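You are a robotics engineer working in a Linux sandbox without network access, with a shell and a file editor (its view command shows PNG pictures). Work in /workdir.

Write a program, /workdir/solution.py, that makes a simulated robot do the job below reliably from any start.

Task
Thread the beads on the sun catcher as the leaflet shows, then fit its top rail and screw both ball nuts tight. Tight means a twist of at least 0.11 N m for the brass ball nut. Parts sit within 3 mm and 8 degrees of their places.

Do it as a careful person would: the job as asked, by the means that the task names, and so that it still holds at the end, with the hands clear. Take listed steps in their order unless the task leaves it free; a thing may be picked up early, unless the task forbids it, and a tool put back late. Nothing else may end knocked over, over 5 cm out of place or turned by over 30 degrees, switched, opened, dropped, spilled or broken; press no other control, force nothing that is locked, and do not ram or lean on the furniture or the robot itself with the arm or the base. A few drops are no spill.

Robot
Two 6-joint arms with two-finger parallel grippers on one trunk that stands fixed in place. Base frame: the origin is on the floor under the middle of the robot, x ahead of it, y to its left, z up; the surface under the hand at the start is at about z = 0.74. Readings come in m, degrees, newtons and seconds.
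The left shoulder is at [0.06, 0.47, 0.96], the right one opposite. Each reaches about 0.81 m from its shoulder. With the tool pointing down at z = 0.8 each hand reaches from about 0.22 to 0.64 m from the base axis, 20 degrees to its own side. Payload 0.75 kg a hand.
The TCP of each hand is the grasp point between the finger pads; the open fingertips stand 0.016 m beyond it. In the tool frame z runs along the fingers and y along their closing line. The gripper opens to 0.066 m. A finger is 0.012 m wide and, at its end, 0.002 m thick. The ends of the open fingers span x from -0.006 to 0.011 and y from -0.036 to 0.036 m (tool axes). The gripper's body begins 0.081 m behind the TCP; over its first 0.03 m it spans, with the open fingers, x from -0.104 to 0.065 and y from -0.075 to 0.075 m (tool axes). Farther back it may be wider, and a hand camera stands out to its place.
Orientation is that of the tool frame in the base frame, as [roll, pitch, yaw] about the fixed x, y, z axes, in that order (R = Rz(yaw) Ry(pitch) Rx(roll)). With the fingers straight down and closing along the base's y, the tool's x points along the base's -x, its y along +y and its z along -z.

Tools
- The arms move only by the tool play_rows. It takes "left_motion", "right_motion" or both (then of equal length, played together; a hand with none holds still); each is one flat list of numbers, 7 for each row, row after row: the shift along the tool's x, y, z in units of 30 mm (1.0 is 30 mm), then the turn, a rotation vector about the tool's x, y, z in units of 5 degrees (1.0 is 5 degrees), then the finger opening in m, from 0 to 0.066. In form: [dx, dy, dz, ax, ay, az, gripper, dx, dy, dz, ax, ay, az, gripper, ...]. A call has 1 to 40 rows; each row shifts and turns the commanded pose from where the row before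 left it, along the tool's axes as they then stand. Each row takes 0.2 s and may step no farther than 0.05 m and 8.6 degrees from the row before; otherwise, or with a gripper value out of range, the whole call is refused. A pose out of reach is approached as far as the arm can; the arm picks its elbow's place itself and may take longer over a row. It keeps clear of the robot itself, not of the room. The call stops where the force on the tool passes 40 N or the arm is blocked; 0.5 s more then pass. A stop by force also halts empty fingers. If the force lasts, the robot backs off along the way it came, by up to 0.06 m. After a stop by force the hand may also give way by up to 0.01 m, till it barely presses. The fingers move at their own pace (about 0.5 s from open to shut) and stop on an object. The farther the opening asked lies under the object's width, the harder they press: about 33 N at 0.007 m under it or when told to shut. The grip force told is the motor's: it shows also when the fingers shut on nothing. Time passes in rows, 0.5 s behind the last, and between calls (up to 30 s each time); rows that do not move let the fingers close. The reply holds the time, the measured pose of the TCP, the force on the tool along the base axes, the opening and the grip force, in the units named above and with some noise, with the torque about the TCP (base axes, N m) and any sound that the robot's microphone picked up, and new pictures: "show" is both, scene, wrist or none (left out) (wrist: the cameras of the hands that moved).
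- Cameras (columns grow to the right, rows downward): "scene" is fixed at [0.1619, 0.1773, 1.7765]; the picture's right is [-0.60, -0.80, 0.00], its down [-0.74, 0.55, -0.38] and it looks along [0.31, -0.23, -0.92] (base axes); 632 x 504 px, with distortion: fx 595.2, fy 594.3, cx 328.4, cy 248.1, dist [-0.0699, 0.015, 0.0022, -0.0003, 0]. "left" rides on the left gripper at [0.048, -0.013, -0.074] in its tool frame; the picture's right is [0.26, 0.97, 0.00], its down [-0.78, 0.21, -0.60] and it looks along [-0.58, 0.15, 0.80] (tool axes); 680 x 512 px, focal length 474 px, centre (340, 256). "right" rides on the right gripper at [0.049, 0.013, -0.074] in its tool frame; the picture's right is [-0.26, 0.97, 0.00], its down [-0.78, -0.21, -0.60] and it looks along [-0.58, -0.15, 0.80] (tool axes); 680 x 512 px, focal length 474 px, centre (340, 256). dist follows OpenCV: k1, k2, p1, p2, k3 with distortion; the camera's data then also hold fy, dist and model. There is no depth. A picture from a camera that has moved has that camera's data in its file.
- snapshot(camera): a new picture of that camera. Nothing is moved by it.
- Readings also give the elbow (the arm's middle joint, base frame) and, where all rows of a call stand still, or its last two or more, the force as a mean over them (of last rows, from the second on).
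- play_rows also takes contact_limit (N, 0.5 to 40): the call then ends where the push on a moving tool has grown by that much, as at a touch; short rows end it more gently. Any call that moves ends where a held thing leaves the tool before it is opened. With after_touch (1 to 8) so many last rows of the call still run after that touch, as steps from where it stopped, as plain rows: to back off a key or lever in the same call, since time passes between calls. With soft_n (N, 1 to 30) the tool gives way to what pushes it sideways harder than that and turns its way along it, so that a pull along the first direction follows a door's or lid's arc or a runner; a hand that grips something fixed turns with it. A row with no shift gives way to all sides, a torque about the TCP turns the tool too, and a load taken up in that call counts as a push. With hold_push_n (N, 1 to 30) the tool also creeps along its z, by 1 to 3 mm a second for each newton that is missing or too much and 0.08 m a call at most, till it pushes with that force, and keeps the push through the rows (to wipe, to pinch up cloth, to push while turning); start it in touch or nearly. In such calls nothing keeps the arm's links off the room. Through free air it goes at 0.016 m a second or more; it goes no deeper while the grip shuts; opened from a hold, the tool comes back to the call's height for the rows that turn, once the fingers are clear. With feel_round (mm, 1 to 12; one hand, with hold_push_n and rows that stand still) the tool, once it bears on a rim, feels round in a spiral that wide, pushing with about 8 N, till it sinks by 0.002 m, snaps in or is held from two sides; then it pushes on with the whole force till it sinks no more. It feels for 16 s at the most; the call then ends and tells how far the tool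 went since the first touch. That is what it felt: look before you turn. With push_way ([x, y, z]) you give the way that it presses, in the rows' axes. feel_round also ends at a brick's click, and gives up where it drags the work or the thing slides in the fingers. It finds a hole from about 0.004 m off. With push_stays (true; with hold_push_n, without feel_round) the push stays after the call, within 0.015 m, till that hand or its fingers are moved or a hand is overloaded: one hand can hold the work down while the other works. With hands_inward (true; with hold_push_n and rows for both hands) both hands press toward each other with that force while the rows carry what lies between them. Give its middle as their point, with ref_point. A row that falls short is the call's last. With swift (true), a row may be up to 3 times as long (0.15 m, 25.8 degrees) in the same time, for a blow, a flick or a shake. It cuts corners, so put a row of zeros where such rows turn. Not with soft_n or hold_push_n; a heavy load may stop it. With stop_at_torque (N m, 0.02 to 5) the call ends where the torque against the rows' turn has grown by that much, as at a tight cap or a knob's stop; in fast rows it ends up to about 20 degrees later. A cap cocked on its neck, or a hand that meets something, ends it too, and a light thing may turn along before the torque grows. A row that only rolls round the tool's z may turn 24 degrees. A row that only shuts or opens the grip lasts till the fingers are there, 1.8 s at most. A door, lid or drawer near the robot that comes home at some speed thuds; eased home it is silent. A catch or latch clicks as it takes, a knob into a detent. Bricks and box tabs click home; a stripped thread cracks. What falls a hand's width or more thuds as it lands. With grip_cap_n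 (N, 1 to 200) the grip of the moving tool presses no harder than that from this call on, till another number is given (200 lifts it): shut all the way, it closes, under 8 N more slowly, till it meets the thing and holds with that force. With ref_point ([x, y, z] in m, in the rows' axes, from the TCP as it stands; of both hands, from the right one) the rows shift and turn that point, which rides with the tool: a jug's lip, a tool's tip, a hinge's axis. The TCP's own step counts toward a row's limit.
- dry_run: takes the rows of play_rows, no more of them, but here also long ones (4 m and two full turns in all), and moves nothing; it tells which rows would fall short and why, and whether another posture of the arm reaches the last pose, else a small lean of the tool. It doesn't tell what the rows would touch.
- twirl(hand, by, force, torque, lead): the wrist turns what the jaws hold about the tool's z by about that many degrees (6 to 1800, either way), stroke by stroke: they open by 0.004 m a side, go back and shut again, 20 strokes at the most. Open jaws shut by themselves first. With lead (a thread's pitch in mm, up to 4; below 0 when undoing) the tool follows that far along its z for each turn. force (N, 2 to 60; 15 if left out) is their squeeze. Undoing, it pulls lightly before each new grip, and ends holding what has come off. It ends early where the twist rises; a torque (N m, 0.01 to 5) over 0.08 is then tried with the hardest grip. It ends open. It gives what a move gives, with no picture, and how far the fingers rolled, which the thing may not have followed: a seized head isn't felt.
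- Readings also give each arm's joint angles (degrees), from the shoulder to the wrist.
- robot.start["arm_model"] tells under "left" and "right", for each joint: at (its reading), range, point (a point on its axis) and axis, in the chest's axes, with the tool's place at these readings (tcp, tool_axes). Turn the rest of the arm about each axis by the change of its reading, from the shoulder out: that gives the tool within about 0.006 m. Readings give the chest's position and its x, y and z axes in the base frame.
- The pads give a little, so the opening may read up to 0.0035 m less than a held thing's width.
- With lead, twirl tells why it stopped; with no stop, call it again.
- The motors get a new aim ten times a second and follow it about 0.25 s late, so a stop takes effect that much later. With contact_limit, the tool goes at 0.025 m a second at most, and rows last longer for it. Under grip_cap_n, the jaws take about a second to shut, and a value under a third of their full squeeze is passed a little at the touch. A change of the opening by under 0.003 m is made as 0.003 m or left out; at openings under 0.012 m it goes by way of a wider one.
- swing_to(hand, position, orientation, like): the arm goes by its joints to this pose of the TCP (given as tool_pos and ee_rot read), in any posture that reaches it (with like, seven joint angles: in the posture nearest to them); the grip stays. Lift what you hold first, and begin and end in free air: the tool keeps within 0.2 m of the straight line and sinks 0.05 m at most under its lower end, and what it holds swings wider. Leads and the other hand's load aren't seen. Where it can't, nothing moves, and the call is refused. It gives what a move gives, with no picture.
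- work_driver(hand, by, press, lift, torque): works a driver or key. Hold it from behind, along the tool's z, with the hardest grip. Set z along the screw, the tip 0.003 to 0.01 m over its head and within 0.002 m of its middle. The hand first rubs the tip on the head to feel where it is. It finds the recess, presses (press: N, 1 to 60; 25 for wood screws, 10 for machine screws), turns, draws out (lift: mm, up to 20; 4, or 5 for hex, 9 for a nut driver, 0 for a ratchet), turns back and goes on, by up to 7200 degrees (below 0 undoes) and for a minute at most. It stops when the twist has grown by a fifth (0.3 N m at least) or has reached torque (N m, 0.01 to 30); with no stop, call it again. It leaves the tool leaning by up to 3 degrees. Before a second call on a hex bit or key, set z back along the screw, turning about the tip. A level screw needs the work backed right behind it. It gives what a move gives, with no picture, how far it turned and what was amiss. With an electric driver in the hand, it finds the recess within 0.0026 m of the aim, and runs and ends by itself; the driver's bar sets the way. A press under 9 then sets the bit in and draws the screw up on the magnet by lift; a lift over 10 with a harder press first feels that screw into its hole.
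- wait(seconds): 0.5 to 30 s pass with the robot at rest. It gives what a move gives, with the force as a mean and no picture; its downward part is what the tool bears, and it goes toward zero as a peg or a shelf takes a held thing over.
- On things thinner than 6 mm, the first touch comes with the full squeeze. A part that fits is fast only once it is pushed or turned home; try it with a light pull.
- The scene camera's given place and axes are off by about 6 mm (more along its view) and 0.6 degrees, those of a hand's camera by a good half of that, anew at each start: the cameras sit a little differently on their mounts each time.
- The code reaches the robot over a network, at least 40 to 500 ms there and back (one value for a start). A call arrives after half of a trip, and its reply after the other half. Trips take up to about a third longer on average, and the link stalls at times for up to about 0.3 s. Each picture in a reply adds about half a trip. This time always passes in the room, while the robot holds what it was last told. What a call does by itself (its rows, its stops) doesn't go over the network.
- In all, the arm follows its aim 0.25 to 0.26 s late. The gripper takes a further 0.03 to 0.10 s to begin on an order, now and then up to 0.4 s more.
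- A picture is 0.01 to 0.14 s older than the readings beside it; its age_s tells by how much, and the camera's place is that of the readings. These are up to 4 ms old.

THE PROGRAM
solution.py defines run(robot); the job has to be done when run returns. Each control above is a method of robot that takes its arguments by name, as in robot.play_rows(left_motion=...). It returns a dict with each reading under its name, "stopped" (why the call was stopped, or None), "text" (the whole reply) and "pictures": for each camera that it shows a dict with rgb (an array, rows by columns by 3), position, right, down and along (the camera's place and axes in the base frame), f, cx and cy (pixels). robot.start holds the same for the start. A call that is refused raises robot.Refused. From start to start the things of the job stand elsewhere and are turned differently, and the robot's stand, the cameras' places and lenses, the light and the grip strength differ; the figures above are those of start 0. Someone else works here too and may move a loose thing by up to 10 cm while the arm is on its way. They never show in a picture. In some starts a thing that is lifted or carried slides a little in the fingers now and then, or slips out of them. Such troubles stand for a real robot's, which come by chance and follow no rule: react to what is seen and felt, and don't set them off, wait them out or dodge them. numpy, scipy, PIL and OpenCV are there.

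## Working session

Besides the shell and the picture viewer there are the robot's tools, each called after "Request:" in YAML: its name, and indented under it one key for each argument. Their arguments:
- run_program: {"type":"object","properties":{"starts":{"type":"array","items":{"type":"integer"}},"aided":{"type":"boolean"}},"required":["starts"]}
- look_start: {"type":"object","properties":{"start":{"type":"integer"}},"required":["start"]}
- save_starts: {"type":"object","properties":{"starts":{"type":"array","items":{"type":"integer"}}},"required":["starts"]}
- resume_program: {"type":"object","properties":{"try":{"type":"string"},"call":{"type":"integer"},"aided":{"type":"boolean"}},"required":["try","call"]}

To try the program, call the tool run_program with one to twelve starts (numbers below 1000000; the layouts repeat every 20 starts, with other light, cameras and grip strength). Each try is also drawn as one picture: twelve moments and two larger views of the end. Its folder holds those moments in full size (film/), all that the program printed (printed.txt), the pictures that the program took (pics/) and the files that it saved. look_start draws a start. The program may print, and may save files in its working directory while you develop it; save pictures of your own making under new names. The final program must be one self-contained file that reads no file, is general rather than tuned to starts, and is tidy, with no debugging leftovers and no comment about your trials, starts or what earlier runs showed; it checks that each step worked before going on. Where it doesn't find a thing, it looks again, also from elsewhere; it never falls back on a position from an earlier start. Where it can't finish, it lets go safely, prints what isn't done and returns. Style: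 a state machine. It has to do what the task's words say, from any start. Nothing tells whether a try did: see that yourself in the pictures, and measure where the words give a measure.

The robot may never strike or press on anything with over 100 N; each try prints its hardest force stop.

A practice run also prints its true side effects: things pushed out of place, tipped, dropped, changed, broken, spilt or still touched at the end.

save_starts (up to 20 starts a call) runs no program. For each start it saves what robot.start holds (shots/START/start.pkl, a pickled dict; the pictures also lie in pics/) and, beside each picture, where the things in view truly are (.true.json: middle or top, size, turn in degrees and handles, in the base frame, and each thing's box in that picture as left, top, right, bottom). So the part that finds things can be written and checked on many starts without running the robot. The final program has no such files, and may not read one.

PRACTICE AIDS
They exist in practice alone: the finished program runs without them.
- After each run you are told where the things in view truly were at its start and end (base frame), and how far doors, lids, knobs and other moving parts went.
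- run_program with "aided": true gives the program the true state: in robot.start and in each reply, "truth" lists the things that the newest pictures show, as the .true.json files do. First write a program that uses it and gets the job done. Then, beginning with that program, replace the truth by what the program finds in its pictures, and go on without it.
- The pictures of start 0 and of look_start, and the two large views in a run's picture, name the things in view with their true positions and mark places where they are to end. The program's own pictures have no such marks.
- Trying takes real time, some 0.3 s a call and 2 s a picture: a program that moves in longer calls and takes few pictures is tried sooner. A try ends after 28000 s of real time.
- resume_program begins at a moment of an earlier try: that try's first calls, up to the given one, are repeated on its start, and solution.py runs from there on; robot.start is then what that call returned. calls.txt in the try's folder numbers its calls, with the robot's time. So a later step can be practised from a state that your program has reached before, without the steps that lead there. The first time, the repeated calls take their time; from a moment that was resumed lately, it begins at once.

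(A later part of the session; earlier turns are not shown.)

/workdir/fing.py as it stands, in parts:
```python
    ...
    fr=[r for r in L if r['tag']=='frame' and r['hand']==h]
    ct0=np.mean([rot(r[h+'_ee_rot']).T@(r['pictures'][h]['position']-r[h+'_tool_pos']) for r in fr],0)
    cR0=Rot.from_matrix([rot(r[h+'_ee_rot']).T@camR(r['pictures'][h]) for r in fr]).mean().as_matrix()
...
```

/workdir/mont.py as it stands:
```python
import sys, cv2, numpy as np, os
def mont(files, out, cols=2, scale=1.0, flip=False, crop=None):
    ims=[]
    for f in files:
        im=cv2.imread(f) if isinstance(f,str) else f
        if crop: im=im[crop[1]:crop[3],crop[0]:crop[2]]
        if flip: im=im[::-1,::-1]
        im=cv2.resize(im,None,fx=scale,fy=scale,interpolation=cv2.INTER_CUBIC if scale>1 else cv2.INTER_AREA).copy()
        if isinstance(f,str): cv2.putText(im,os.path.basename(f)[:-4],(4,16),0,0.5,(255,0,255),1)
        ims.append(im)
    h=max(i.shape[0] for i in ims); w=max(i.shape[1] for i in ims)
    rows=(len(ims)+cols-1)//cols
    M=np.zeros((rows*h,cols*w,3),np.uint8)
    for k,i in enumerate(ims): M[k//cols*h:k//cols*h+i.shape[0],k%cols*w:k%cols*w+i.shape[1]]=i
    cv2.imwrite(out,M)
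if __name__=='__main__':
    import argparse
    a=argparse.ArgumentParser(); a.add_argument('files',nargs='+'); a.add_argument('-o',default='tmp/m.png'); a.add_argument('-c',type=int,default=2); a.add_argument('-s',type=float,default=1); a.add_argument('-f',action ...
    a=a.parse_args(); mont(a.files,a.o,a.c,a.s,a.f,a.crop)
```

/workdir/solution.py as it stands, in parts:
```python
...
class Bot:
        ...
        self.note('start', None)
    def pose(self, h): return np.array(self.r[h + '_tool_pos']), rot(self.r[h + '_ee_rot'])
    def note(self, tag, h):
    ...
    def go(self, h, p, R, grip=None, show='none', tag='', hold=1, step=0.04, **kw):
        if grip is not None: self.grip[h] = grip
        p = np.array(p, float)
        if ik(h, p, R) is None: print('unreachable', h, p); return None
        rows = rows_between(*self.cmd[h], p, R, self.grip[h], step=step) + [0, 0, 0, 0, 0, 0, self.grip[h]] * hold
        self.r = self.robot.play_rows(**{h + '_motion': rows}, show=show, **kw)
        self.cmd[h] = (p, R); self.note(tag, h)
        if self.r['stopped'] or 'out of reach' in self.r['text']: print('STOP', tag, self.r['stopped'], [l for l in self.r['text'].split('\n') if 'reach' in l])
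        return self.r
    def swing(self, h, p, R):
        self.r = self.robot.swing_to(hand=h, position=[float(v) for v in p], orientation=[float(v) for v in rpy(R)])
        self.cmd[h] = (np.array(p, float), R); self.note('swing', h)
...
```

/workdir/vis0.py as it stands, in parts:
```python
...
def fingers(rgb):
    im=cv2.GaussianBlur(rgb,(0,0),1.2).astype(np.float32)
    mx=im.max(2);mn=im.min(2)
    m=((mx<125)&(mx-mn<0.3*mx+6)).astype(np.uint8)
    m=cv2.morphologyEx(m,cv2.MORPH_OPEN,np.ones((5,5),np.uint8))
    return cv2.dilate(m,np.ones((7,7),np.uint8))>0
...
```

View /workdir/tmp/m.png

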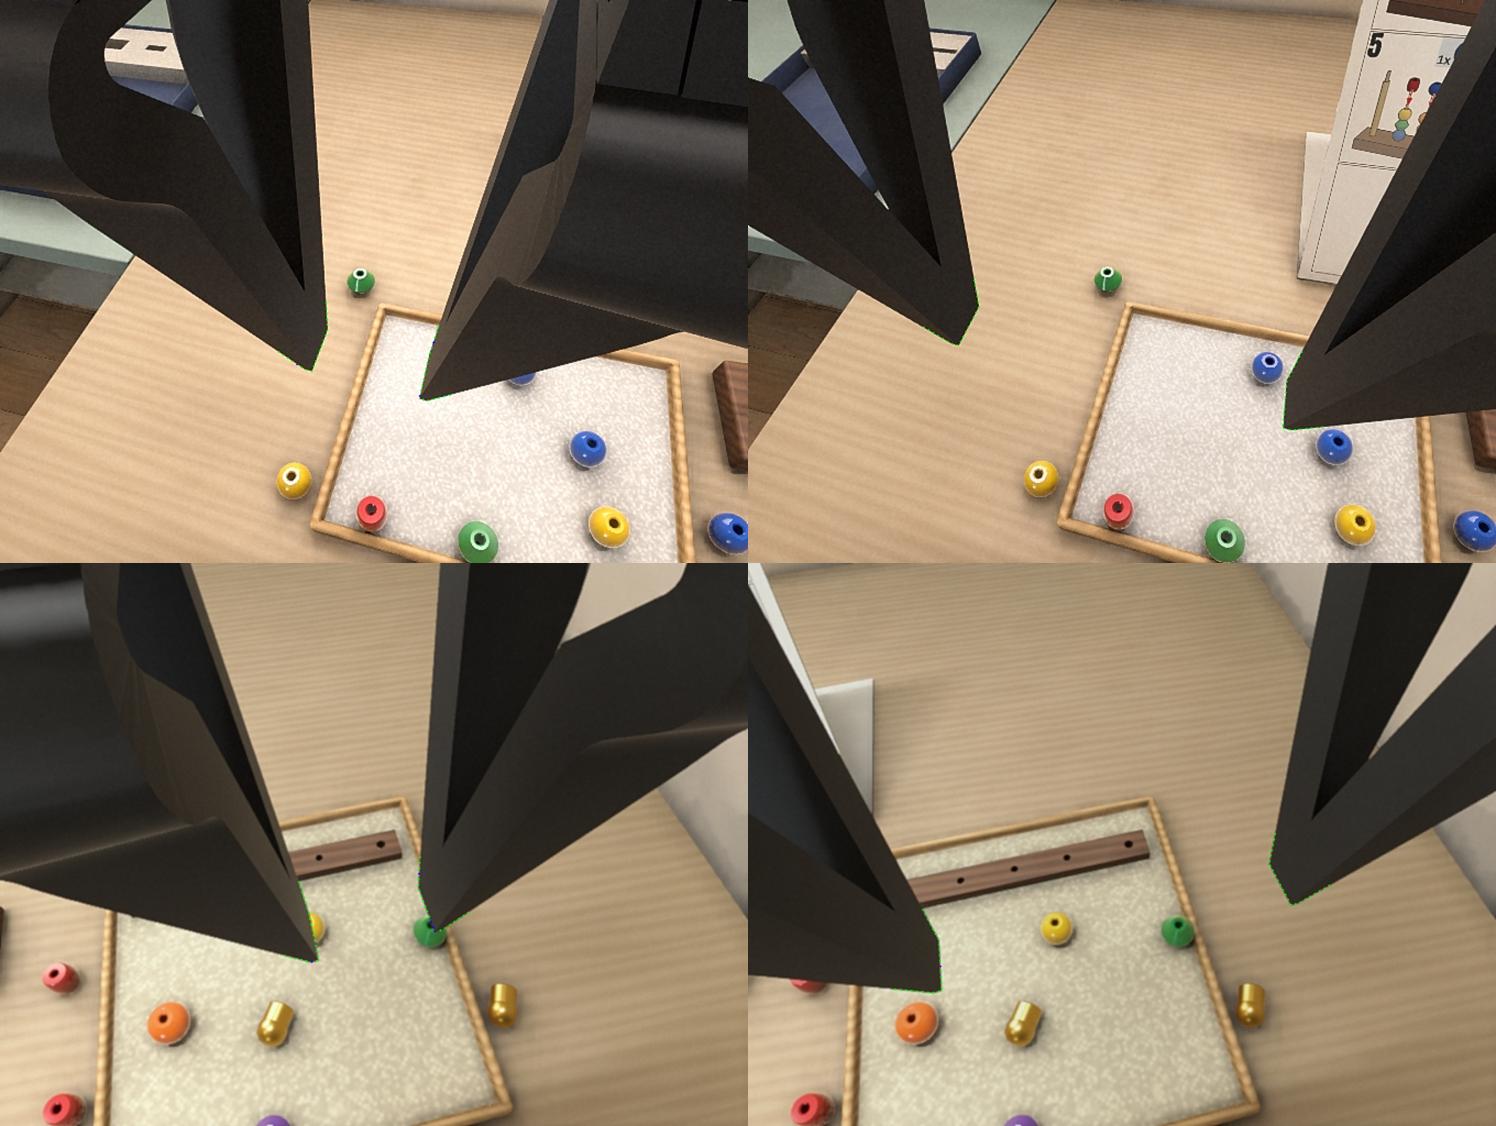

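```bash
cd /workdir
mkdir -p src; cat > src/a_geometry.py <<'EOF'
"""Assembles the bead sun catcher: beads, top rail and both ball nuts.

Both arms first calibrate themselves on the sun catcher's frame. From then on
every part is located by fitting its outline to the hand cameras' pictures, on
the table and again in the fingers. A state machine (class Job) does the steps
of the leaflet in order and checks each one before it goes on.

Lengths are in metres unless marked MM, angles in degrees.
"""
from collections import namedtuple

import cv2
import numpy as np
from scipy.spatial.transform import Rotation

MM = 1e-3
UP = np.array([0.0, 0.0, 1.0])
TABLE = 0.74
FELT = TABLE + 5 * MM

# The leaflet's layers from the bottom up, as colours on the three rods.
PATTERN = (("blue", "green", "blue"),
           ("green", "yellow", "green"),
           ("yellow", "orange", "yellow"),
           ("red", "blue", "red"),
           ("purple", "red", "purple"))


class Trouble(Exception):
    """A step did not work as expected."""


# ---------------------------------------------------------------- geometry

def turn_y(angle):
    c, s = np.cos(np.radians(angle)), np.sin(np.radians(angle))
    return np.array([[c, 0, s], [0, 1, 0], [-s, 0, c]])


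def turn_z(angle):
    c, s = np.cos(np.radians(angle)), np.sin(np.radians(angle))
    return np.array([[c, -s, 0], [s, c, 0], [0, 0, 1]])


def turn(vector):
    return cv2.Rodrigues(np.radians(np.asarray(vector, float)))[0]


def turn_of(matrix):
    return Rotation.from_matrix(matrix).as_rotvec(degrees=True)


def unit(vector):
    return vector / max(np.linalg.norm(vector), 1e-12)


def length(vector):
    return np.linalg.norm(vector, axis=-1)


def angle_between(a, b):
    return np.degrees(np.arccos(np.clip(unit(a) @ unit(b), -1, 1)))


def heading(vector):
    return np.degrees(np.arctan2(vector[1], vector[0]))


def wrap(angle, period=360):
    return (angle + period / 2) % period - period / 2


def swing(a, b):
    """The least turn that takes direction a to direction b."""
    axis = np.cross(a, b)
    if length(axis) < 1e-9:
        axis = np.cross(a, [0.6, 0.8, 0.0])
    return turn(unit(axis) * angle_between(a, b))


def pointing(azimuth, tilt=0.0):
    """Tool axes with the fingers down, then raised by tilt toward azimuth."""
    return turn_z(azimuth) @ turn_y(-tilt) @ np.diag([-1.0, 1.0, -1.0])


class Pose(namedtuple("Pose", "p R")):
    """A place p and axes R (as columns)."""

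    def out(self, points):
        return np.asarray(points) @ self.R.T + self.p

    def into(self, points):
        return (np.asarray(points) - self.p) @ self.R

    def __matmul__(self, other):
        return Pose(self.out(other.p), self.R @ other.R)

    def inverse(self):
        return Pose(-self.p @ self.R, self.R.T)

    def shifted(self, by):
        return Pose(self.p + by, self.R)

    def backed(self, distance):
        return self.shifted(-self.R[:, 2] * distance)

    def nudged(self, step):
        """Turned by step[:3] about its own origin and shifted by step[3:] mm."""
        return Pose(self.p + step[3:] * MM, turn(step[:3]) @ self.R)

    def step_to(self, other):
        return np.r_[turn_of(other.R @ self.R.T), (other.p - self.p) / MM]

    @property
    def axis(self):
        return self.R[:, 2]


def upright(point, yaw=0.0):
    return Pose(np.array(point, float), turn_z(yaw))


def spread(turns, shifts, axes=np.eye(3)):
    """Covariance of a pose step from deviations (degrees, mm) along axes."""
    basis = np.kron(np.eye(2), axes)
    return basis @ np.diag(np.r_[np.broadcast_to(turns, 3), np.broadcast_to(shifts, 3)] ** 2.0) @ basis.T


class Linkage:
    """Closed-form kinematics of one arm."""

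    UPPER = np.array([0.0595, 0.0, 0.3])
    FORE = 0.3
    HAND = 0.1998

    def __init__(self, model, chest):
        self.shoulder = np.array(model["point"][1]) + chest
        self.sense = np.sign(model["axis"][0][2])

    def forward(self, q):
        R = turn_z(self.sense * q[0]) @ turn_y(q[1])
        p = self.shoulder + R @ self.UPPER
        R = R @ turn_y(q[2])
        p = p + R[:, 2] * self.FORE
        R = R @ turn_z(self.sense * q[3]) @ turn_y(q[4]) @ turn_z(self.sense * q[5])
        return Pose(p + R[:, 2] * self.HAND, R)

    def inverse(self, pose):
        """Joint angles for a pose; beyond reach, those of the stretched arm."""
        wrist = pose.p - pose.axis * self.HAND - self.shoulder
        upper = length(self.UPPER)
        crank = np.arctan2(self.UPPER[0], self.UPPER[2])
        cosine = (wrist @ wrist - upper ** 2 - self.FORE ** 2) / (2 * upper * self.FORE)
        bend = np.arccos(np.clip(cosine, -1, 1))
        lean = (np.arctan2(np.hypot(wrist[0], wrist[1]), wrist[2]) - crank
                - np.arctan2(self.FORE * np.sin(bend), upper + self.FORE * np.cos(bend)))
        waist, lean, elbow = heading(wrist), np.degrees(lean), np.degrees(bend + crank)
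        M = (turn_z(waist) @ turn_y(lean + elbow)).T @ pose.R
        return np.array([self.sense * waist, lean, elbow, self.sense * heading(M[:, 2]),
                         angle_between(M[:, 2], UP), self.sense * heading([-M[2, 0], M[2, 1]])])
EOF
cat > src/b_shapes.py <<'EOF'


# ------------------------------------------------------------------ shapes

# A convex piece of a thing. tone: the mix of R, G, B that is higher on it than around it.
# hides: it covers other outlines. facing: it is a flat mark seen only from that side.
# trust: outlines count only above this z.
Solid = namedtuple("Solid", "points tone hides facing trust", defaults=(True, None, -1.0))

TONES = {"brass": (0.3, 0.7, -1.25), "walnut": (0.45, -1.1, 0.0), "dark": (-0.4, -0.4, -0.2),
         "blue": (-1.0, 0.0, 1.0), "green": (-1.0, 1.2, -0.2), "purple": (0.2, -1.2, 1.0),
         "red": (1.0, -1.15, 0.0), "orange": (1.0, -0.6, -0.6), "yellow": (0.5, 0.5, -1.2)}


def lathe(profile, x=0.0, count=32):
    """Points of a body turned about z from (radius, z) pairs in mm."""
    a = np.arange(count) * 2 * np.pi / count
    return np.vstack([np.c_[x + r * np.cos(a), r * np.sin(a), np.full(count, z)] for r, z in profile]) * MM


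def slab(size, middle_z, rounding):
    """Points of a box with rounded edges, from measures in mm."""
    a, e = np.meshgrid(*[np.linspace(0, np.pi / 2, 4)] * 2)
    corner = np.c_[(np.cos(e) * np.cos(a)).ravel(), (np.cos(e) * np.sin(a)).ravel(), np.sin(e).ravel()]
    corner = corner * rounding + np.array(size) / 2 - rounding
    signs = [(x, y, z) for x in (1, -1) for y in (1, -1) for z in (1, -1)]
    return (np.vstack([corner * s for s in signs]) + [0, 0, middle_z]) * MM


# The frame, in mm from the middle of its underside; x runs along its row of rods.
BASE = (220, 70, 22)
RODS, ROD_TOP = (-40, 0, 40), 132.2
POSTS, SHOULDER, STUD_TOP = (-88, 88), 124.7, 143.3
FRAME = ([Solid(slab(BASE, 11, 3.6), TONES["walnut"], False, None, 8 * MM)]
         + [Solid(lathe([(1.74, 22), (1.74, ROD_TOP - 2.2), (1.06, ROD_TOP)], x, 16), TONES["brass"]) for x in RODS]
         + [Solid(lathe([(5.16, 22), (5.16, SHOULDER)], x), TONES["brass"]) for x in POSTS]
         + [Solid(lathe([(2.8, SHOULDER), (2.8, STUD_TOP - 1.45), (1.73, STUD_TOP)], x), TONES["brass"])
            for x in POSTS])


def finger_shape(opening, back=-14.0):
    """Both fingers in the tool's axes, from their tips to z = back (mm)."""
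    tip = np.array([[x, y, 15.8] for x in (-1.34, 8.65) for y in (-0.06, 1.52)])
    root = np.array([[x, y, -14.0] for x in (-11.0, 14.2) for y in (2.4, 15.9)])
    root = tip + (root - tip) * (15.8 - back) / 29.8
    points = np.vstack([tip, root]) * MM + [0, opening / 2, 0]
    return [Solid(points * [1, side, 1], TONES["dark"], True, None, -8 * MM) for side in (1, -1)]
EOF
cat > src/c_vision.py <<'EOF'


# ------------------------------------------------------------------ vision

class View:
    """One picture of a hand camera, with the camera's and the tool's pose."""

    def __init__(self, arm, picture):
        self.arm, self.joints, self.opening = arm, arm.joints, arm.opening
        self.rgb = np.ascontiguousarray(picture["rgb"])
        self.image = self.rgb.astype(np.float32)
        self.size = np.array(self.rgb.shape[1::-1])
        self.focal = picture["f"]
        self.centre = np.array([picture["cx"], picture["cy"]]) - 0.5
        self.locate()

    def locate(self):
        """Takes the poses from the arm's calibration as it now stands."""
        self.tool = self.arm.tool_at(self.joints)
        self.camera = self.tool @ self.arm.mount()
        self.blocked = np.zeros(self.rgb.shape[:2], np.uint8)
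        for finger in finger_shape(self.opening, -52):
            self.block(self.tool.out(finger.points))
        for side in (1, -1):
            knuckle = slab((50, 50, 20), -52, 0) + [-2 * MM, side * (self.opening / 2 + 31 * MM), 0]
            self.block(self.tool.out(knuckle))

    def block(self, points, margin=2):
        """Marks the picture of a convex body as hidden."""
        hull = cv2.convexHull(np.clip(self.project(points), -5000, 5000).astype(np.float32)).round().astype(np.int32)
        cv2.fillConvexPoly(self.blocked, hull, 1)
        cv2.polylines(self.blocked, [hull], True, 1, 2 * margin + 1)

    def project(self, points):
        local = self.camera.into(points)
        return local[..., :2] / np.maximum(local[..., 2:], 2 * MM) * self.focal + self.centre

    def ray(self, pixel):
        return unit(self.camera.R @ np.r_[(np.asarray(pixel) - self.centre) / self.focal, 1.0])

    def on_level(self, pixel, z):
        ray = self.ray(pixel)
        return self.camera.p + ray * (z - self.camera.p[2]) / min(ray[2], -1e-3)

    def sample(self, layer, pixels):
        """A layer's values at an array of pixels."""
        shape = pixels.shape[:-1]
        grid = pixels.reshape(-1, shape[-1], 2).astype(np.float32)
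        values = cv2.remap(layer, grid, None, cv2.INTER_LINEAR, borderMode=cv2.BORDER_REPLICATE)
        return values.reshape(shape + layer.shape[2:])

    def shows(self, pixels):
        """Which pixels lie in the picture and aren't hidden."""
        inside = np.all((pixels > 2) & (pixels < self.size - 3), axis=-1)
        at = np.clip(pixels.round(), 0, self.size - 1).astype(int)
        return inside & (self.blocked[at[..., 1], at[..., 0]] == 0)


Outline = namedtuple("Outline", "points pixels normals piece")
Fit = namedtuple("Fit", "pose info found expected")


def outline_of(view, shape, pose, gap):
    """Samples, gap pixels apart, of the edges that a shape should show in a view."""
    eye = pose.into(view.camera.p)
    parts, hulls = [], {}
    for index, solid in enumerate(shape):
        if solid.facing is not None and unit(eye - solid.points.mean(axis=0)) @ solid.facing < 0.25:
            continue
        points = solid.points
        depth = view.camera.into(pose.out(points))[:, 2]
        if depth.max() < 20 * MM:
            continue
        if depth.min() < 10 * MM:
            near, far = depth < 10 * MM, np.argmax(depth)
            share = (10 * MM - depth[near]) / (depth[far] - depth[near])
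            points = points.copy()
            points[near] += (points[far] - points[near]) * share[:, None]
            depth = np.maximum(depth, 10 * MM)
        pixels = view.project(pose.out(points))
        corners = cv2.convexHull(pixels.astype(np.float32), returnPoints=False)[:, 0]
        following = np.roll(corners, -1)
        sides = pixels[following] - pixels[corners]
        spans = np.maximum(length(sides), 1e-9)
        normals = np.c_[sides[:, 1], -sides[:, 0]] / spans[:, None]
        if solid.hides:
            hulls[index] = normals, np.sum(pixels[corners] * normals, axis=1)
        run = np.r_[0, np.cumsum(spans)]
        marks = np.arange(gap / 2, run[-1], gap)
        k = np.searchsorted(run, marks) - 1
        share = (marks - run[k]) / spans[k]
        a, b = corners[k], following[k]
        deep = share * depth[a] / (share * depth[a] + (1 - share) * depth[b])
        spots = points[a] + (points[b] - points[a]) * deep[:, None]
        rows = np.c_[spots, pixels[a] + sides[k] * share[:, None], normals[k], np.full(len(k), index)]
        parts.append(rows[spots[:, 2] > solid.trust])
    rows = np.vstack(parts) if parts else np.zeros((0, 8))
    rows = rows[view.shows(rows[:, 3:5])]
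    marks = np.array([solid.facing is not None for solid in shape])
    for index, (normals, offsets) in hulls.items():
        outside = np.max(rows[:, 3:5] @ normals.T - offsets, axis=1) > 2.5
        rows = rows[outside | (rows[:, 7] == index) | marks[rows[:, 7].astype(int)]]
    return Outline(rows[:, :3], rows[:, 3:5], rows[:, 5:7], rows[:, 7].astype(int))


def find_edges(view, shape, outline, reach):
    """The best edge within reach pixels of each sample, and its weight."""
    steps = np.arange(-reach - 3, reach + 3.01, 0.5)
    along = outline.normals[:, ::-1] * [-1, 1]
    line = outline.pixels[:, None] + outline.normals[:, None] * steps[:, None]
    colours = sum(view.sample(view.image, line + along[:, None] * side) for side in (-1.2, 0, 1.2)) / 3
    tones = np.array([solid.tone for solid in shape])[outline.piece]
    kernel = np.array([[0.35, 0.8, 1, 0.7, 0, -0.7, -1, -0.8, -0.35]]) / 2.85
    fall = cv2.filter2D(np.einsum("nsc,nc->ns", colours, tones), -1, kernel)[:, 5:-5]
    steps = steps[5:-5]
    best = np.argmax(fall[:, 1:-1] * np.exp(-0.5 * (steps[1:-1] / reach) ** 2), axis=1) + 1
    before, peak, after = (fall[np.arange(len(best)), best + k] for k in (-1, 0, 1))
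    offset = steps[best] + 0.25 * np.clip((before - after) / np.minimum(before - 2 * peak + after, -1e-6), -1, 1)
    edges = outline.pixels + outline.normals * offset[:, None]
    good = (peak >= before) & (peak >= after) & (peak > 8) & view.shows(edges)
    return edges, good * np.clip(peak / 30, 0, 1)


def fit_shape(views, shape, prior, covariance, reaches=(10, 6, 4, 2.5, 2.5), start=None, gap=4.0):
    """Fits a shape's pose to the edges in some views, given a prior pose and its covariance.

    found and expected count, per piece, the samples that met an edge and those in view.
    """
    stiffness = np.zeros((7, 7))
    stiffness[:6, :6], stiffness[6, 6] = np.linalg.inv(covariance), 1 / 0.3 ** 2
    step = np.r_[prior.step_to(start) if start else np.zeros(6), 0.0]
    info = np.zeros((7, 7))
    found, expected = np.zeros((2, len(shape)))
    for reach in reaches:
        matches = []
        for view in views:
            outline = outline_of(view, shape, prior.nudged(step[:6]), gap)
            if len(outline.piece):
                matches.append((view, outline, *find_edges(view, shape, outline, reach)))
        for round_ in range(4):
            pose = prior.nudged(step[:6])
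            scale = max(0.7, reach / (1.5 + 1.3 * round_))
            info, pull = np.zeros((7, 7)), np.zeros(7)
            found, expected = np.zeros((2, len(shape)))
            for view, outline, edges, weights in matches:
                points = pose.out(outline.points)
                local = view.camera.into(points)
                miss = np.sum((view.project(points) - edges) * outline.normals, axis=1) + step[6]
                slope = np.c_[outline.normals, -np.sum(outline.normals * local[:, :2], axis=1) / local[:, 2]]
                slope = slope * (view.focal / local[:, 2:]) @ view.camera.R.T
                rates = np.c_[np.radians(np.cross(points - pose.p, slope)), slope * MM, np.ones(len(miss))]
                weight = weights / (1 + (miss / scale) ** 2) ** 2 / (1.5 * scale) ** 2
                info += rates.T @ (rates * weight[:, None])
                pull += rates.T @ (weight * miss)
                found += np.bincount(outline.piece, (weights > 0) & (abs(miss) < 1.3), len(shape))
                expected += np.bincount(outline.piece, minlength=len(shape))
            step -= np.linalg.solve(info + stiffness, pull + stiffness @ step)
    info = info[:6, :6] - np.outer(info[:6, 6], info[6, :6]) / (info[6, 6] + stiffness[6, 6])
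    return Fit(prior.nudged(step[:6]), info, found, expected)


def support(fit, pieces=slice(None), least=12):
    """The share of a fit's visible outline that lies on edges."""
    return fit.found[pieces].sum() / max(fit.expected[pieces].sum(), least)


def level_grid(x_range, y_range, z, cell):
    x, y = np.meshgrid(np.arange(*x_range, cell), np.arange(*y_range, cell), indexing="ij")
    return np.stack([x, y, np.full_like(x, z)], axis=-1)


def box_kernel(size, yaw, cell, extent):
    """A picture of a rectangle of this size (m), turned by yaw, with soft edges."""
    n = int(extent / cell)
    offsets = level_grid((-n, n + 1), (-n, n + 1), 0.0, 1.0) * cell @ turn_z(yaw)
    depth = np.min(np.array(size) / 2 - abs(offsets[..., :2]), axis=-1)
    return np.clip(depth / cell + 0.5, 0, 1).astype(np.float32)


def walnut_boxes(view, size, z, count):
    """The likeliest poses of a walnut rectangle of this size that lies at height z."""
    cell = min(size[1] / 7, 5 * MM)
    grid = level_grid((0.12, 0.8), (-0.65, 0.35), z, cell)
    pixels = view.project(grid)
    r, g, b = np.moveaxis(view.sample(cv2.GaussianBlur(view.image, (0, 0), 1.2), pixels) + 1, -1, 0)
    walnut = (g > 0.5 * r) & (g < 0.8 * r) & (b > 0.6 * g) & (b < g) & (r > 40)
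    evidence = (np.where(walnut, 1, -1) * view.shows(pixels)).astype(np.float32)
    yaws = np.arange(-90, 90, 4)
    rim = 0.4 * size[1]
    scores = []
    for yaw in yaws:
        inner = box_kernel(size, yaw, cell, size[0] * 0.65)
        band = box_kernel(np.add(size, 2 * rim), yaw, cell, size[0] * 0.65) - inner
        scores.append(cv2.filter2D(evidence, -1, inner / inner.sum() - 0.6 * band / band.sum()))
    scores = np.array(scores)
    poses = []
    for _ in range(count):
        k, i, j = np.unravel_index(np.argmax(scores), scores.shape)
        if scores[k, i, j] < 0.55:
            break
        poses.append(upright(grid[i, j], yaws[k]))
        scores[:, length(grid - grid[i, j]) < 0.04] = 0
    return poses
EOF
cat > src/d_arm.py <<'EOF'


# -------------------------------------------------------------------- arms

class Link:
    """The robot and its newest reply."""

    def __init__(self, robot):
        self.robot, self.reply = robot, robot.start

    def call(self, control, **arguments):
        try:
            self.reply = getattr(self.robot, control)(**arguments)
        except self.robot.Refused as refusal:
            raise Trouble(f"{control} was refused: {refusal}") from refusal
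        return self.reply


class Arm:
    """One arm, moved and read in true coordinates.

    errors holds what separates the readings from the truth: six joint offsets,
    the shoulder's shift, and the camera's turn and shift on its mount.
    """

    ERROR_SPREAD = np.array([1.0, 0.4, 0.4, 2.5, 2.5, 2.0, 6, 6, 3, 0.5, 0.5, 0.5, 4, 4, 4])
    LOW = np.array([-110, -35, 33, -120, 14, -171])
    HIGH = np.array([110, 68, 150, 120, 121, 171])
    WIDE = 0.066

    def __init__(self, link, side):
        self.link, self.side = link, side
        start = link.reply
        self.linkage = Linkage(start["arm_model"][side], np.array(start["chest position"]))
        self.errors = np.zeros(15)
        self.command, self.grip = self.reading, self.WIDE
        picture = start["pictures"][side]
        axes = Rotation.from_matrix(np.c_[picture["right"], picture["down"], picture["along"]]).as_matrix()
        self.given_mount = self.reading.inverse() @ Pose(np.array(picture["position"]), axes)
        # How far each joint rests from its command after turning forward (row 0) or back (row 1).
        self.lag = np.array([[-0.2, 0.4, 0.1, -0.1, 0.0, -0.3], [0.2, 1.5, 1.1, 0.1, 0.2, 0.3]])

    def read(self, name):
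        return self.link.reply[f"{self.side}_{name}"]

    @property
    def reading(self):
        return Pose(np.array(self.read("tool_pos")), Rotation.from_euler("xyz", self.read("ee_rot"), True).as_matrix())

    @property
    def joints(self):
        return self.linkage.inverse(self.reading)

    @property
    def opening(self):
        return self.read("opening")

    @property
    def tool(self):
        return self.tool_at(self.joints)

    def tool_at(self, joints):
        return self.linkage.forward(joints + self.errors[:6]).shifted(self.errors[6:9] * MM)

    def joints_for(self, pose):
        return self.linkage.inverse(pose.shifted(-self.errors[6:9] * MM)) - self.errors[:6]

    def mount(self):
        return self.given_mount.nudged(self.errors[9:])

    def ease(self, pose):
        """How many degrees the nearest joint keeps from its limit; below 0 out of reach."""
        q = self.joints_for(pose)
        return min(np.min(q - self.LOW), np.min(self.HIGH - q))

    def bearing(self, point):
        return heading(point - self.linkage.shoulder)

    def aimed_at(self, point, azimuth, tilt, distance):
        """The tool pose from which the camera has a point in the clear part of its picture."""
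        axes, mount = pointing(azimuth, tilt), self.mount()
        return Pose(point - axes @ (mount.p + unit(np.array([-0.46, 0, 0.89])) * distance), axes)

    def way(self, a, b, step):
        """Joint angles along the straight way from pose a to pose b."""
        qa, qb = self.joints_for(a), self.joints_for(b)
        twist = turn_of(b.R @ a.R.T)
        by_joints = length(twist) > 25
        angle = max(length(twist), by_joints * np.max(abs(qb - qa)[3:]))
        count = int(np.ceil(max(length(b.p - a.p) / step, angle / min(7.0, 700 * step), 1e-6)))
        way = []
        for share in np.arange(1, count + 1) / count:
            between = qa + (qb - qa) * share
            axes = self.tool_at(between).R if by_joints else turn(twist * share) @ a.R
            q = self.joints_for(Pose(a.p + (b.p - a.p) * share, axes))
            way.append(q if q[2] > min(qa[2], qb[2], 26) - 1 else between)
        return way

    def rows_to(self, command):
        """Rows from the commanded pose to a new one."""
        twist = turn_of(self.command.R.T @ command.R)
        shift = command.p - self.command.p
        count = int(max(length(shift) / 0.049, length(twist) / 8.5)) + 1
        rows = [[*(shift / count @ self.command.R @ turn(twist * k / count) / 0.03), *(twist / count / 5), self.grip]
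                for k in range(count)]
        self.command = command
        return rows

    def still(self, count):
        return [[0.0] * 6 + [self.grip]] * count

    def play(self, rows, **options):
        """Plays rows; returns why they stopped short, or None."""
        for first in range(0, len(rows), 40):
            motion = [float(value) for row in rows[first:first + 40] for value in row]
            reply = self.link.call("play_rows", **{f"{self.side}_motion": motion}, **options)
            short = any("out of reach" in name for name in reply)
            if reply["stopped"] or short:
                self.command = self.reading
                return reply["stopped"] or "out of reach"
        return None

    def move(self, *poses, step=0.035, rest=1, grip=None, **options):
        """Goes straight from pose to pose, leading each joint by its friction lag.

        Returns why the motion stopped short, or None.
        """
        self.grip = self.grip if grip is None else grip
        here = self.tool
        previous = self.joints
        lag = previous - self.linkage.inverse(self.command)
        travel, rows = np.zeros(6), []
        for pose in poses:
            for q in self.way(here, pose, step):
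                change = q - previous
                travel = np.where(change * travel > 0, travel, 0) + change
                expected = np.where(change > 0, self.lag[0], self.lag[1])
                lag += (expected - lag) * np.minimum(abs(change) / 0.2, 1)
                rows += self.rows_to(self.linkage.forward(q - lag))
                previous = q
            here = pose
            rows += self.still(rest if pose is poses[-1] else 1)
        stopped = self.play(rows, **options)
        if not stopped:
            self.learn_lag(travel)
        return stopped

    def learn_lag(self, travel):
        lag = self.joints - self.linkage.inverse(self.command)
        for joint in np.flatnonzero(abs(travel) > 0.25):
            row = int(travel[joint] < 0)
            self.lag[row, joint] += 0.5 * np.clip(lag[joint] - self.lag[row, joint], -0.8, 0.8)

    def go(self, *poses, **options):
        """A move that has to run to its end."""
        stopped = self.move(*poses, **options)
        if stopped:
            raise Trouble(f"the {self.side} arm stopped: {stopped}")

    def set_grip(self, opening, rest=3, **options):
        self.grip = opening
        return self.play(self.still(rest), **options)

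    def look(self):
        pictures = self.link.reply.get("pictures") or {}
        if self.side not in pictures:
            pictures = self.link.call("snapshot", camera=self.side)["pictures"]
        return View(self, pictures[self.side])


class Calibration:
    """A Kalman filter over both arms' errors and the frame's place (x, y in mm) and yaw."""

    PER_PICTURE = spread(0.06, 0.2)

    def __init__(self, arms):
        self.arms = arms
        self.place = np.array([450.0, -70.0, 0.0])
        self.reset()

    def reset(self):
        self.covariance = np.diag(np.r_[Arm.ERROR_SPREAD, Arm.ERROR_SPREAD, 20, 20, 5] ** 2)

    @property
    def frame(self):
        return upright([*self.place[:2] * MM, TABLE], self.place[2])

    def put_frame(self, pose, shift, yaw):
        """Takes the frame to be at a new pose, known to so many mm and degrees."""
        self.place = np.r_[pose.p[:2] / MM, self.place[2] + wrap(heading(pose.R[:, 0]) - self.place[2], 180)]
        self.covariance[30:], self.covariance[:, 30:] = 0, 0
        self.loosen_frame(shift, yaw)

    def loosen_frame(self, shift, yaw):
        self.covariance[30:, 30:] += np.diag(np.square([shift, shift, yaw]))

    def shift(self, change):
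        for index, arm in enumerate(self.arms):
            arm.errors = arm.errors + change[15 * index:15 * index + 15]
        self.place = self.place + change[30:]

    def absorb(self, view, shape, pose_of, accept, reaches, start=None):
        """Fits a shape whose pose follows from the state, and updates the state if accept(fit)."""
        def seen():
            return (view.arm.tool_at(view.joints) @ view.arm.mount()).inverse() @ pose_of()

        prior = view.camera @ seen()
        rates = np.zeros((6, 33))
        first = 15 * self.arms.index(view.arm)
        for index in [*range(first, first + 15), 30, 31, 32]:
            change = np.eye(33)[index] * 0.01
            self.shift(change)
            rates[:, index] = prior.step_to(view.camera @ seen()) / 0.01
            self.shift(-change)
        covariance = rates @ self.covariance @ rates.T + self.PER_PICTURE
        fit = fit_shape([view], shape, prior, covariance, reaches, start)
        if not accept(fit):
            return None
        stiffness = np.linalg.inv(covariance)
        gain = self.covariance @ rates.T
        self.shift(gain @ stiffness @ prior.step_to(fit.pose))
        self.covariance -= gain @ (stiffness - stiffness @ np.linalg.solve(stiffness + fit.info, stiffness)) @ gain.T
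        return fit

    def see_fingers(self, view):
        """Ties the camera's mount to the fingertips; returns whether they were found."""
        shape = finger_shape(view.opening)
        view.locate()
        view.blocked[:] = 0
        edges = cv2.GaussianBlur(view.image, (0, 0), 2.5) @ np.float32(TONES["dark"])
        outline = outline_of(view, shape, view.tool, 6)
        shifts = np.array([(x, y, z) for x in range(-12, 13, 2) for y in range(-12, 13, 2) for z in range(-12, 13, 3)])
        shifts = shifts * MM @ view.camera.R.T
        pixels = view.project(view.tool.out(outline.points) + shifts[:, None])
        contrast = view.sample(edges, pixels - 4 * outline.normals) - view.sample(edges, pixels + 4 * outline.normals)
        start = view.tool.shifted(shifts[np.argmax(np.minimum(contrast, 50).sum(axis=1))])
        fit = self.absorb(view, shape, lambda: view.arm.tool_at(view.joints),
                          lambda fit: min(support(fit, 0), support(fit, 1)) > 0.6, (10, 6, 4, 2.5, 2.5), start)
        view.locate()
        return fit is not None

    def see_frame(self, view, reaches=(10, 6, 4, 2.5, 2.5), least=50):
        """Updates the state from the frame's picture; returns whether it was found."""
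        def accept(fit):
            return support(fit, slice(1, None), least) > 0.55 and support(fit, least=least) > 0.55

        return self.absorb(view, FRAME, lambda: self.frame, accept, reaches) is not None

    def find_frame(self, view):
        """Searches a whole picture for the frame."""
        place, covariance = self.place, self.covariance.copy()
        for pose in walnut_boxes(view, np.array(BASE[:2]) * MM, TABLE + BASE[2] * MM, 3):
            self.put_frame(pose, 30, 8)
            if self.see_frame(view, (24, 16, 12, 8, 6, 4, 2.5, 2.5), 100):
                return True
            self.place, self.covariance = place, covariance.copy()
        return False
EOF
cat > lib.py <<'EOF'
import glob, pickle, os, sys, time
for _f in sorted(glob.glob('/workdir/src/[a-z]_*.py')): exec(compile(open(_f).read(), _f, 'exec'))
from mont import mont
np.set_printoptions(suppress=True, linewidth=200, precision=2)
class FakeRobot:
    Refused = KeyError
    def __init__(self, start): self.start = start
def overlay(view, items, scale=2, crop=None):
    im = cv2.resize(view.rgb[..., ::-1], None, fx=scale, fy=scale, interpolation=cv2.INTER_CUBIC).copy()
    bl = cv2.resize(view.blocked, None, fx=scale, fy=scale, interpolation=cv2.INTER_NEAREST)
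    cv2.drawContours(im, cv2.findContours(bl, cv2.RETR_LIST, cv2.CHAIN_APPROX_NONE)[0], -1, (0, 0, 200), 1)
    for shape, pose in items:
        o = outline_of(view, shape, pose, 4)
        if not len(o.piece): continue
        e, w = find_edges(view, shape, o, 2.5)
        for u, ee, ww in zip(o.pixels, e, w):
            cv2.circle(im, tuple(int(v) for v in ((u + .5) * scale - .5) * 4), 5, (0, 255, 0) if ww > 0 and length(u - ee) < 1.3 else (255, 0, 255), -1, cv2.LINE_AA, 2)
    if crop is not None:
        (x, y), r = crop; x = int(np.clip(x, r, 680 - r)); y = int(np.clip(y, r, 512 - r))
        im = im[(y - r) * scale:(y + r) * scale, (x - r) * scale:(x + r) * scale]
    return im[::-1, ::-1]
EOF
cat > t1.py <<'EOF'
from lib import *
ims=[]
for run in['004_start13','004_start8','004_start19']:
    L=pickle.load(open(f'runs/{run}/log.pkl','rb'))
    link=Link(FakeRobot(L[0]));arms=[Arm(link,'left'),Arm(link,'right')];cal=Calibration(arms)
    for arm in arms:
        link.reply=L[0];t=time.time();v=arm.look();print(run,arm.side,cal.see_fingers(v),arm.errors[9:],time.time()-t)
        if run=='004_start13':
            link.reply=[r for r in L if r['tag']=='fingers' and r['hand']==arm.side][2];ims+=[overlay(v,[],1),overlay(arm.look(),[],1)]
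        for k,r in enumerate([r for r in L if r['tag']=='frame' and r['hand']==arm.side]):
            link.reply=r;v=arm.look();t=time.time();before=v.camera
            ok=cal.find_frame(v) if k==0 else cal.see_frame(v,(16,10,6,4,2.5,2.5))
            v.locate()
            if k<9 or not ok: print('  ',k,ok,before.step_to(v.camera),cal.place,round(time.time()-t,2))
        print(arm.errors)
mont(ims,'tmp/m.png',2,.8)
EOF
python3 t1.py
```

```text
004_start13 left True [ 0.33 -0.2  -0.24  3.2  -0.42 -4.9 ] 0.03462386131286621
   0 True [ 2.28 -0.86 -0.3   0.99  3.76 -1.08] [472.68   6.41 -87.4 ] 0.15
   1 True [ 0.02 -0.19  0.97  2.17  0.98 -0.56] [477.34  10.38 -86.32] 0.02
   2 True [ 0.01  0.01  0.11 -1.04 -1.26 -0.05] [476.38  10.03 -86.19] 0.03
   3 True [-0.07  0.    0.06 -0.34 -0.51 -0.06] [476.25   9.71 -86.1 ] 0.02
   4 True [-0.    0.04  0.19  0.61  1.24 -0.15] [477.58  11.3  -85.86] 0.03
   5 True [0.01 0.02 0.1  0.71 1.02 0.02] [478.66  12.49 -85.76] 0.03
   6 True [-0.   -0.01 -0.   -0.14 -0.13 -0.01] [478.5   12.41 -85.76] 0.02
   7 True [ 0.    0.01 -0.03 -0.06 -0.08  0.01] [478.42  12.27 -85.79] 0.02
   8 True [ 0.01 -0.    0.01  0.19  0.16 -0.01] [478.62  12.47 -85.78] 0.02
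[-0.57  0.05  0.02 -1.95  1.26  0.99 -0.6  -0.94 -0.92  0.19 -0.33 -0.31  3.27 -0.69 -4.78]
004_start13 right True [-0.04  0.05  0.1   0.39 -1.86  2.63] 0.025959253311157227
   0 True [-0.27  1.9  -1.59 -4.55 -0.92 -1.67] [469.67  10.69 -87.84] 0.17
   1 True [1.52 1.3  3.42 0.72 0.37 0.33] [462.85  16.24 -85.91] 0.02
   2 True [-0.02  0.03 -0.06 -0.54 -0.35 -0.16] [462.62  15.66 -85.99] 0.03
   3 True [ 0.01  0.01  0.09 -0.71  0.07 -0.06] [461.83  15.89 -85.93] 0.03
   4 True [ 0.01  0.03  0.38 -2.17  1.87  0.03] [458.99  18.42 -85.58] 0.03
   5 True [ 0.03 -0.03 -0.01 -0.07 -0.1  -0.06] [459.11  18.39 -85.54] 0.03
   6 True [-0.01  0.03  0.12 -0.87  0.68 -0.01] [458.1   19.33 -85.42] 0.02
   7 True [-0.03  0.01  0.02  0.07  0.1  -0.01] [458.01  19.31 -85.41] 0.03
   8 True [ 0.02  0.02  0.21 -1.04  0.74  0.04] [456.57  20.52 -85.21] 0.02
[ 0.93 -0.24 -0.01  3.44  1.31 -2.99  0.82  0.12 -1.51 -0.01 -0.06  0.12  0.49 -1.79  2.98]
004_start8 left True [ 0.26 -0.14  0.06 -4.8  -1.66  1.91] 0.028731346130371094
   0 False [0. 0. 0. 0. 0. 0.] [450. -70.   0.] 0.18
   1 False [0. 0. 0. 0. 0. 0.] [450. -70.   0.] 0.02
   2 False [0. 0. 0. 0. 0. 0.] [450. -70.   0.] 0.02
   3 False [0. 0. 0. 0. 0. 0.] [450. -70.   0.] 0.02
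   4 False [0. 0. 0. 0. 0. 0.] [450. -70.   0.] 0.02
   5 False [0. 0. 0. 0. 0. 0.] [450. -70.   0.] 0.02
   6 False [0. 0. 0. 0. 0. 0.] [450. -70.   0.] 0.02
   7 False [0. 0. 0. 0. 0. 0.] [450. -70.   0.] 0.02
   8 False [0. 0. 0. 0. 0. 0.] [450. -70.   0.] 0.02
   9 False [0. 0. 0. 0. 0. 0.] [450. -70.   0.] 0.02
   10 False [0. 0. 0. 0. 0. 0.] [450. -70.   0.] 0.02
   11 False [0. 0. 0. 0. 0. 0.] [450. -70.   0.] 0.02
   12 False [0. 0. 0. 0. 0. 0.] [450. -70.   0.] 0.03
   13 False [0. 0. 0. 0. 0. 0.] [450. -70.   0.] 0.03
   14 False [0. 0. 0. 0. 0. 0.] [450. -70.   0.] 0.02
   15 False [0. 0. 0. 0. 0. 0.] [450. -70.   0.] 0.02
   16 False [0. 0. 0. 0. 0. 0.] [450. -70.   0.] 0.02
   17 False [0. 0. 0. 0. 0. 0.] [450. -70.   0.] 0.02
   18 False [0. 0. 0. 0. 0. 0.] [450. -70.   0.] 0.02
   19 False [0. 0. 0. 0. 0. 0.] [450. -70.   0.] 0.02
   20 False [0. 0. 0. 0. 0. 0.] [450. -70.   0.] 0.02
   21 False [0. 0. 0. 0. 0. 0.] [450. -70.   0.] 0.02
[-0.   -0.   -0.   -0.   -0.   -0.   -0.   -0.   -0.    0.26 -0.14  0.06 -4.8  -1.66  1.91]
004_start8 right True [-0.07 -0.32 -0.17  4.19 -0.35 -1.75] 0.025310754776000977
   0 True [-1.65 -2.55  0.2   2.64 -1.99  0.03] [378.3  -50.99  12.53] 0.12
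   1 True [ 0.5   0.71 -2.19 -3.7  -0.29 -1.6 ] [377.65 -53.25  10.5 ] 0.02
   2 True [-0.01  0.02 -0.02 -0.13  0.23 -0.15] [377.47 -53.11  10.49] 0.02
   3 True [-0.04  0.01  0.05 -0.53  0.36 -0.05] [376.86 -52.85  10.52] 0.02
   4 True [-0.22 -0.01 -0.08  0.13  0.22  0.19] [377.24 -52.5   10.41] 0.02
   5 True [-0.09  0.03  0.06 -0.2   0.12 -0.14] [376.94 -52.56  10.48] 0.02
   6 True [-0.01  0.01 -0.03  0.03  0.03  0.01] [377.01 -52.63  10.46] 0.02
   7 True [-0.04  0.03  0.03 -0.65  0.36  0.09] [376.38 -52.39  10.49] 0.03
   8 True [-0.03  0.01 -0.05  0.64 -0.14  0.05] [376.96 -52.81  10.44] 0.03
[-0.04 -0.09 -0.01 -2.48  0.35  2.51 -0.8   0.36 -1.38 -0.05 -0.32 -0.16  4.22 -0.25 -1.9 ]
004_start19 left True [ 0.28  0.01  0.44 -4.11 -0.39 -2.73] 0.023263931274414062
   0 True [-2.55 -0.46 -0.01  0.32 -4.56 -0.32] [ 382.08 -138.43   75.35] 0.12
   1 True [-0.05  0.06  1.25 -2.95 -2.63 -0.27] [ 382.5  -137.84   76.56] 0.02
   2 True [-0.04 -0.08 -0.08 -0.02 -0.   -0.21] [ 382.68 -138.07   76.47] 0.02
   3 True [-0.    0.07  0.29 -1.04  0.18 -0.06] [ 382.39 -136.58   76.83] 0.02
   4 True [-0.01  0.02 -0.18  0.02 -0.69 -0.05] [ 381.87 -136.9    76.79] 0.02
   5 True [ 0.02  0.    0.03  0.24 -0.04 -0.06] [ 382.22 -136.95   76.82] 0.03
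   6 True [ 0.   -0.02 -0.03 -0.02 -0.   -0.04] [ 382.18 -137.02   76.8 ] 0.02
   7 True [-0.   -0.01 -0.   -0.01 -0.03 -0.02] [ 382.18 -137.04   76.8 ] 0.02
   8 True [-0.01 -0.01  0.08  0.42 -0.01  0.02] [ 382.87 -136.8    76.89] 0.03
[ 0.37  0.11 -0.53  0.33 -1.97  1.92 -0.52  0.86 -1.9   0.23 -0.12  0.42 -3.96 -0.42 -2.56]
004_start19 right True [-0.17 -0.02  0.2  -3.29 -3.9   3.47] 0.02189350128173828
   0 True [-0.83  0.59  0.15 -1.35 -1.85  0.22] [ 374.22 -132.47   78.52] 0.14
   1 True [-0.01 -0.79 -1.16  0.23  1.31 -0.91] [ 378.09 -135.52   77.29] 0.02
   2 True [ 0.01  0.04 -0.07  0.07  0.07 -0.03] [ 378.1  -135.66   77.18] 0.02
   3 True [ 0.01  0.   -0.08  0.29 -0.24 -0.04] [ 378.59 -135.6    77.09] 0.02
   4 True [-0.02  0.04 -0.21  1.62 -1.05 -0.12] [ 380.23 -136.55   76.9 ] 0.02
   5 True [ 0.    0.01  0.   -0.05 -0.    0.08] [ 380.21 -136.55   76.9 ] 0.03
   6 True [ 0.03  0.01 -0.07  0.09 -0.48 -0.1 ] [ 380.67 -137.15   76.82] 0.02
   7 True [-0.01 -0.01 -0.01 -0.05  0.08 -0.03] [ 380.59 -137.06   76.81] 0.02
   8 True [ 0.02  0.    0.11 -0.54  0.52 -0.04] [ 379.93 -136.44   76.93] 0.02
[-0.18  0.09 -0.32 -0.62  1.06  1.59 -0.2   0.26 -1.34 -0.19 -0.06  0.19 -3.32 -3.97  3.42]
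```

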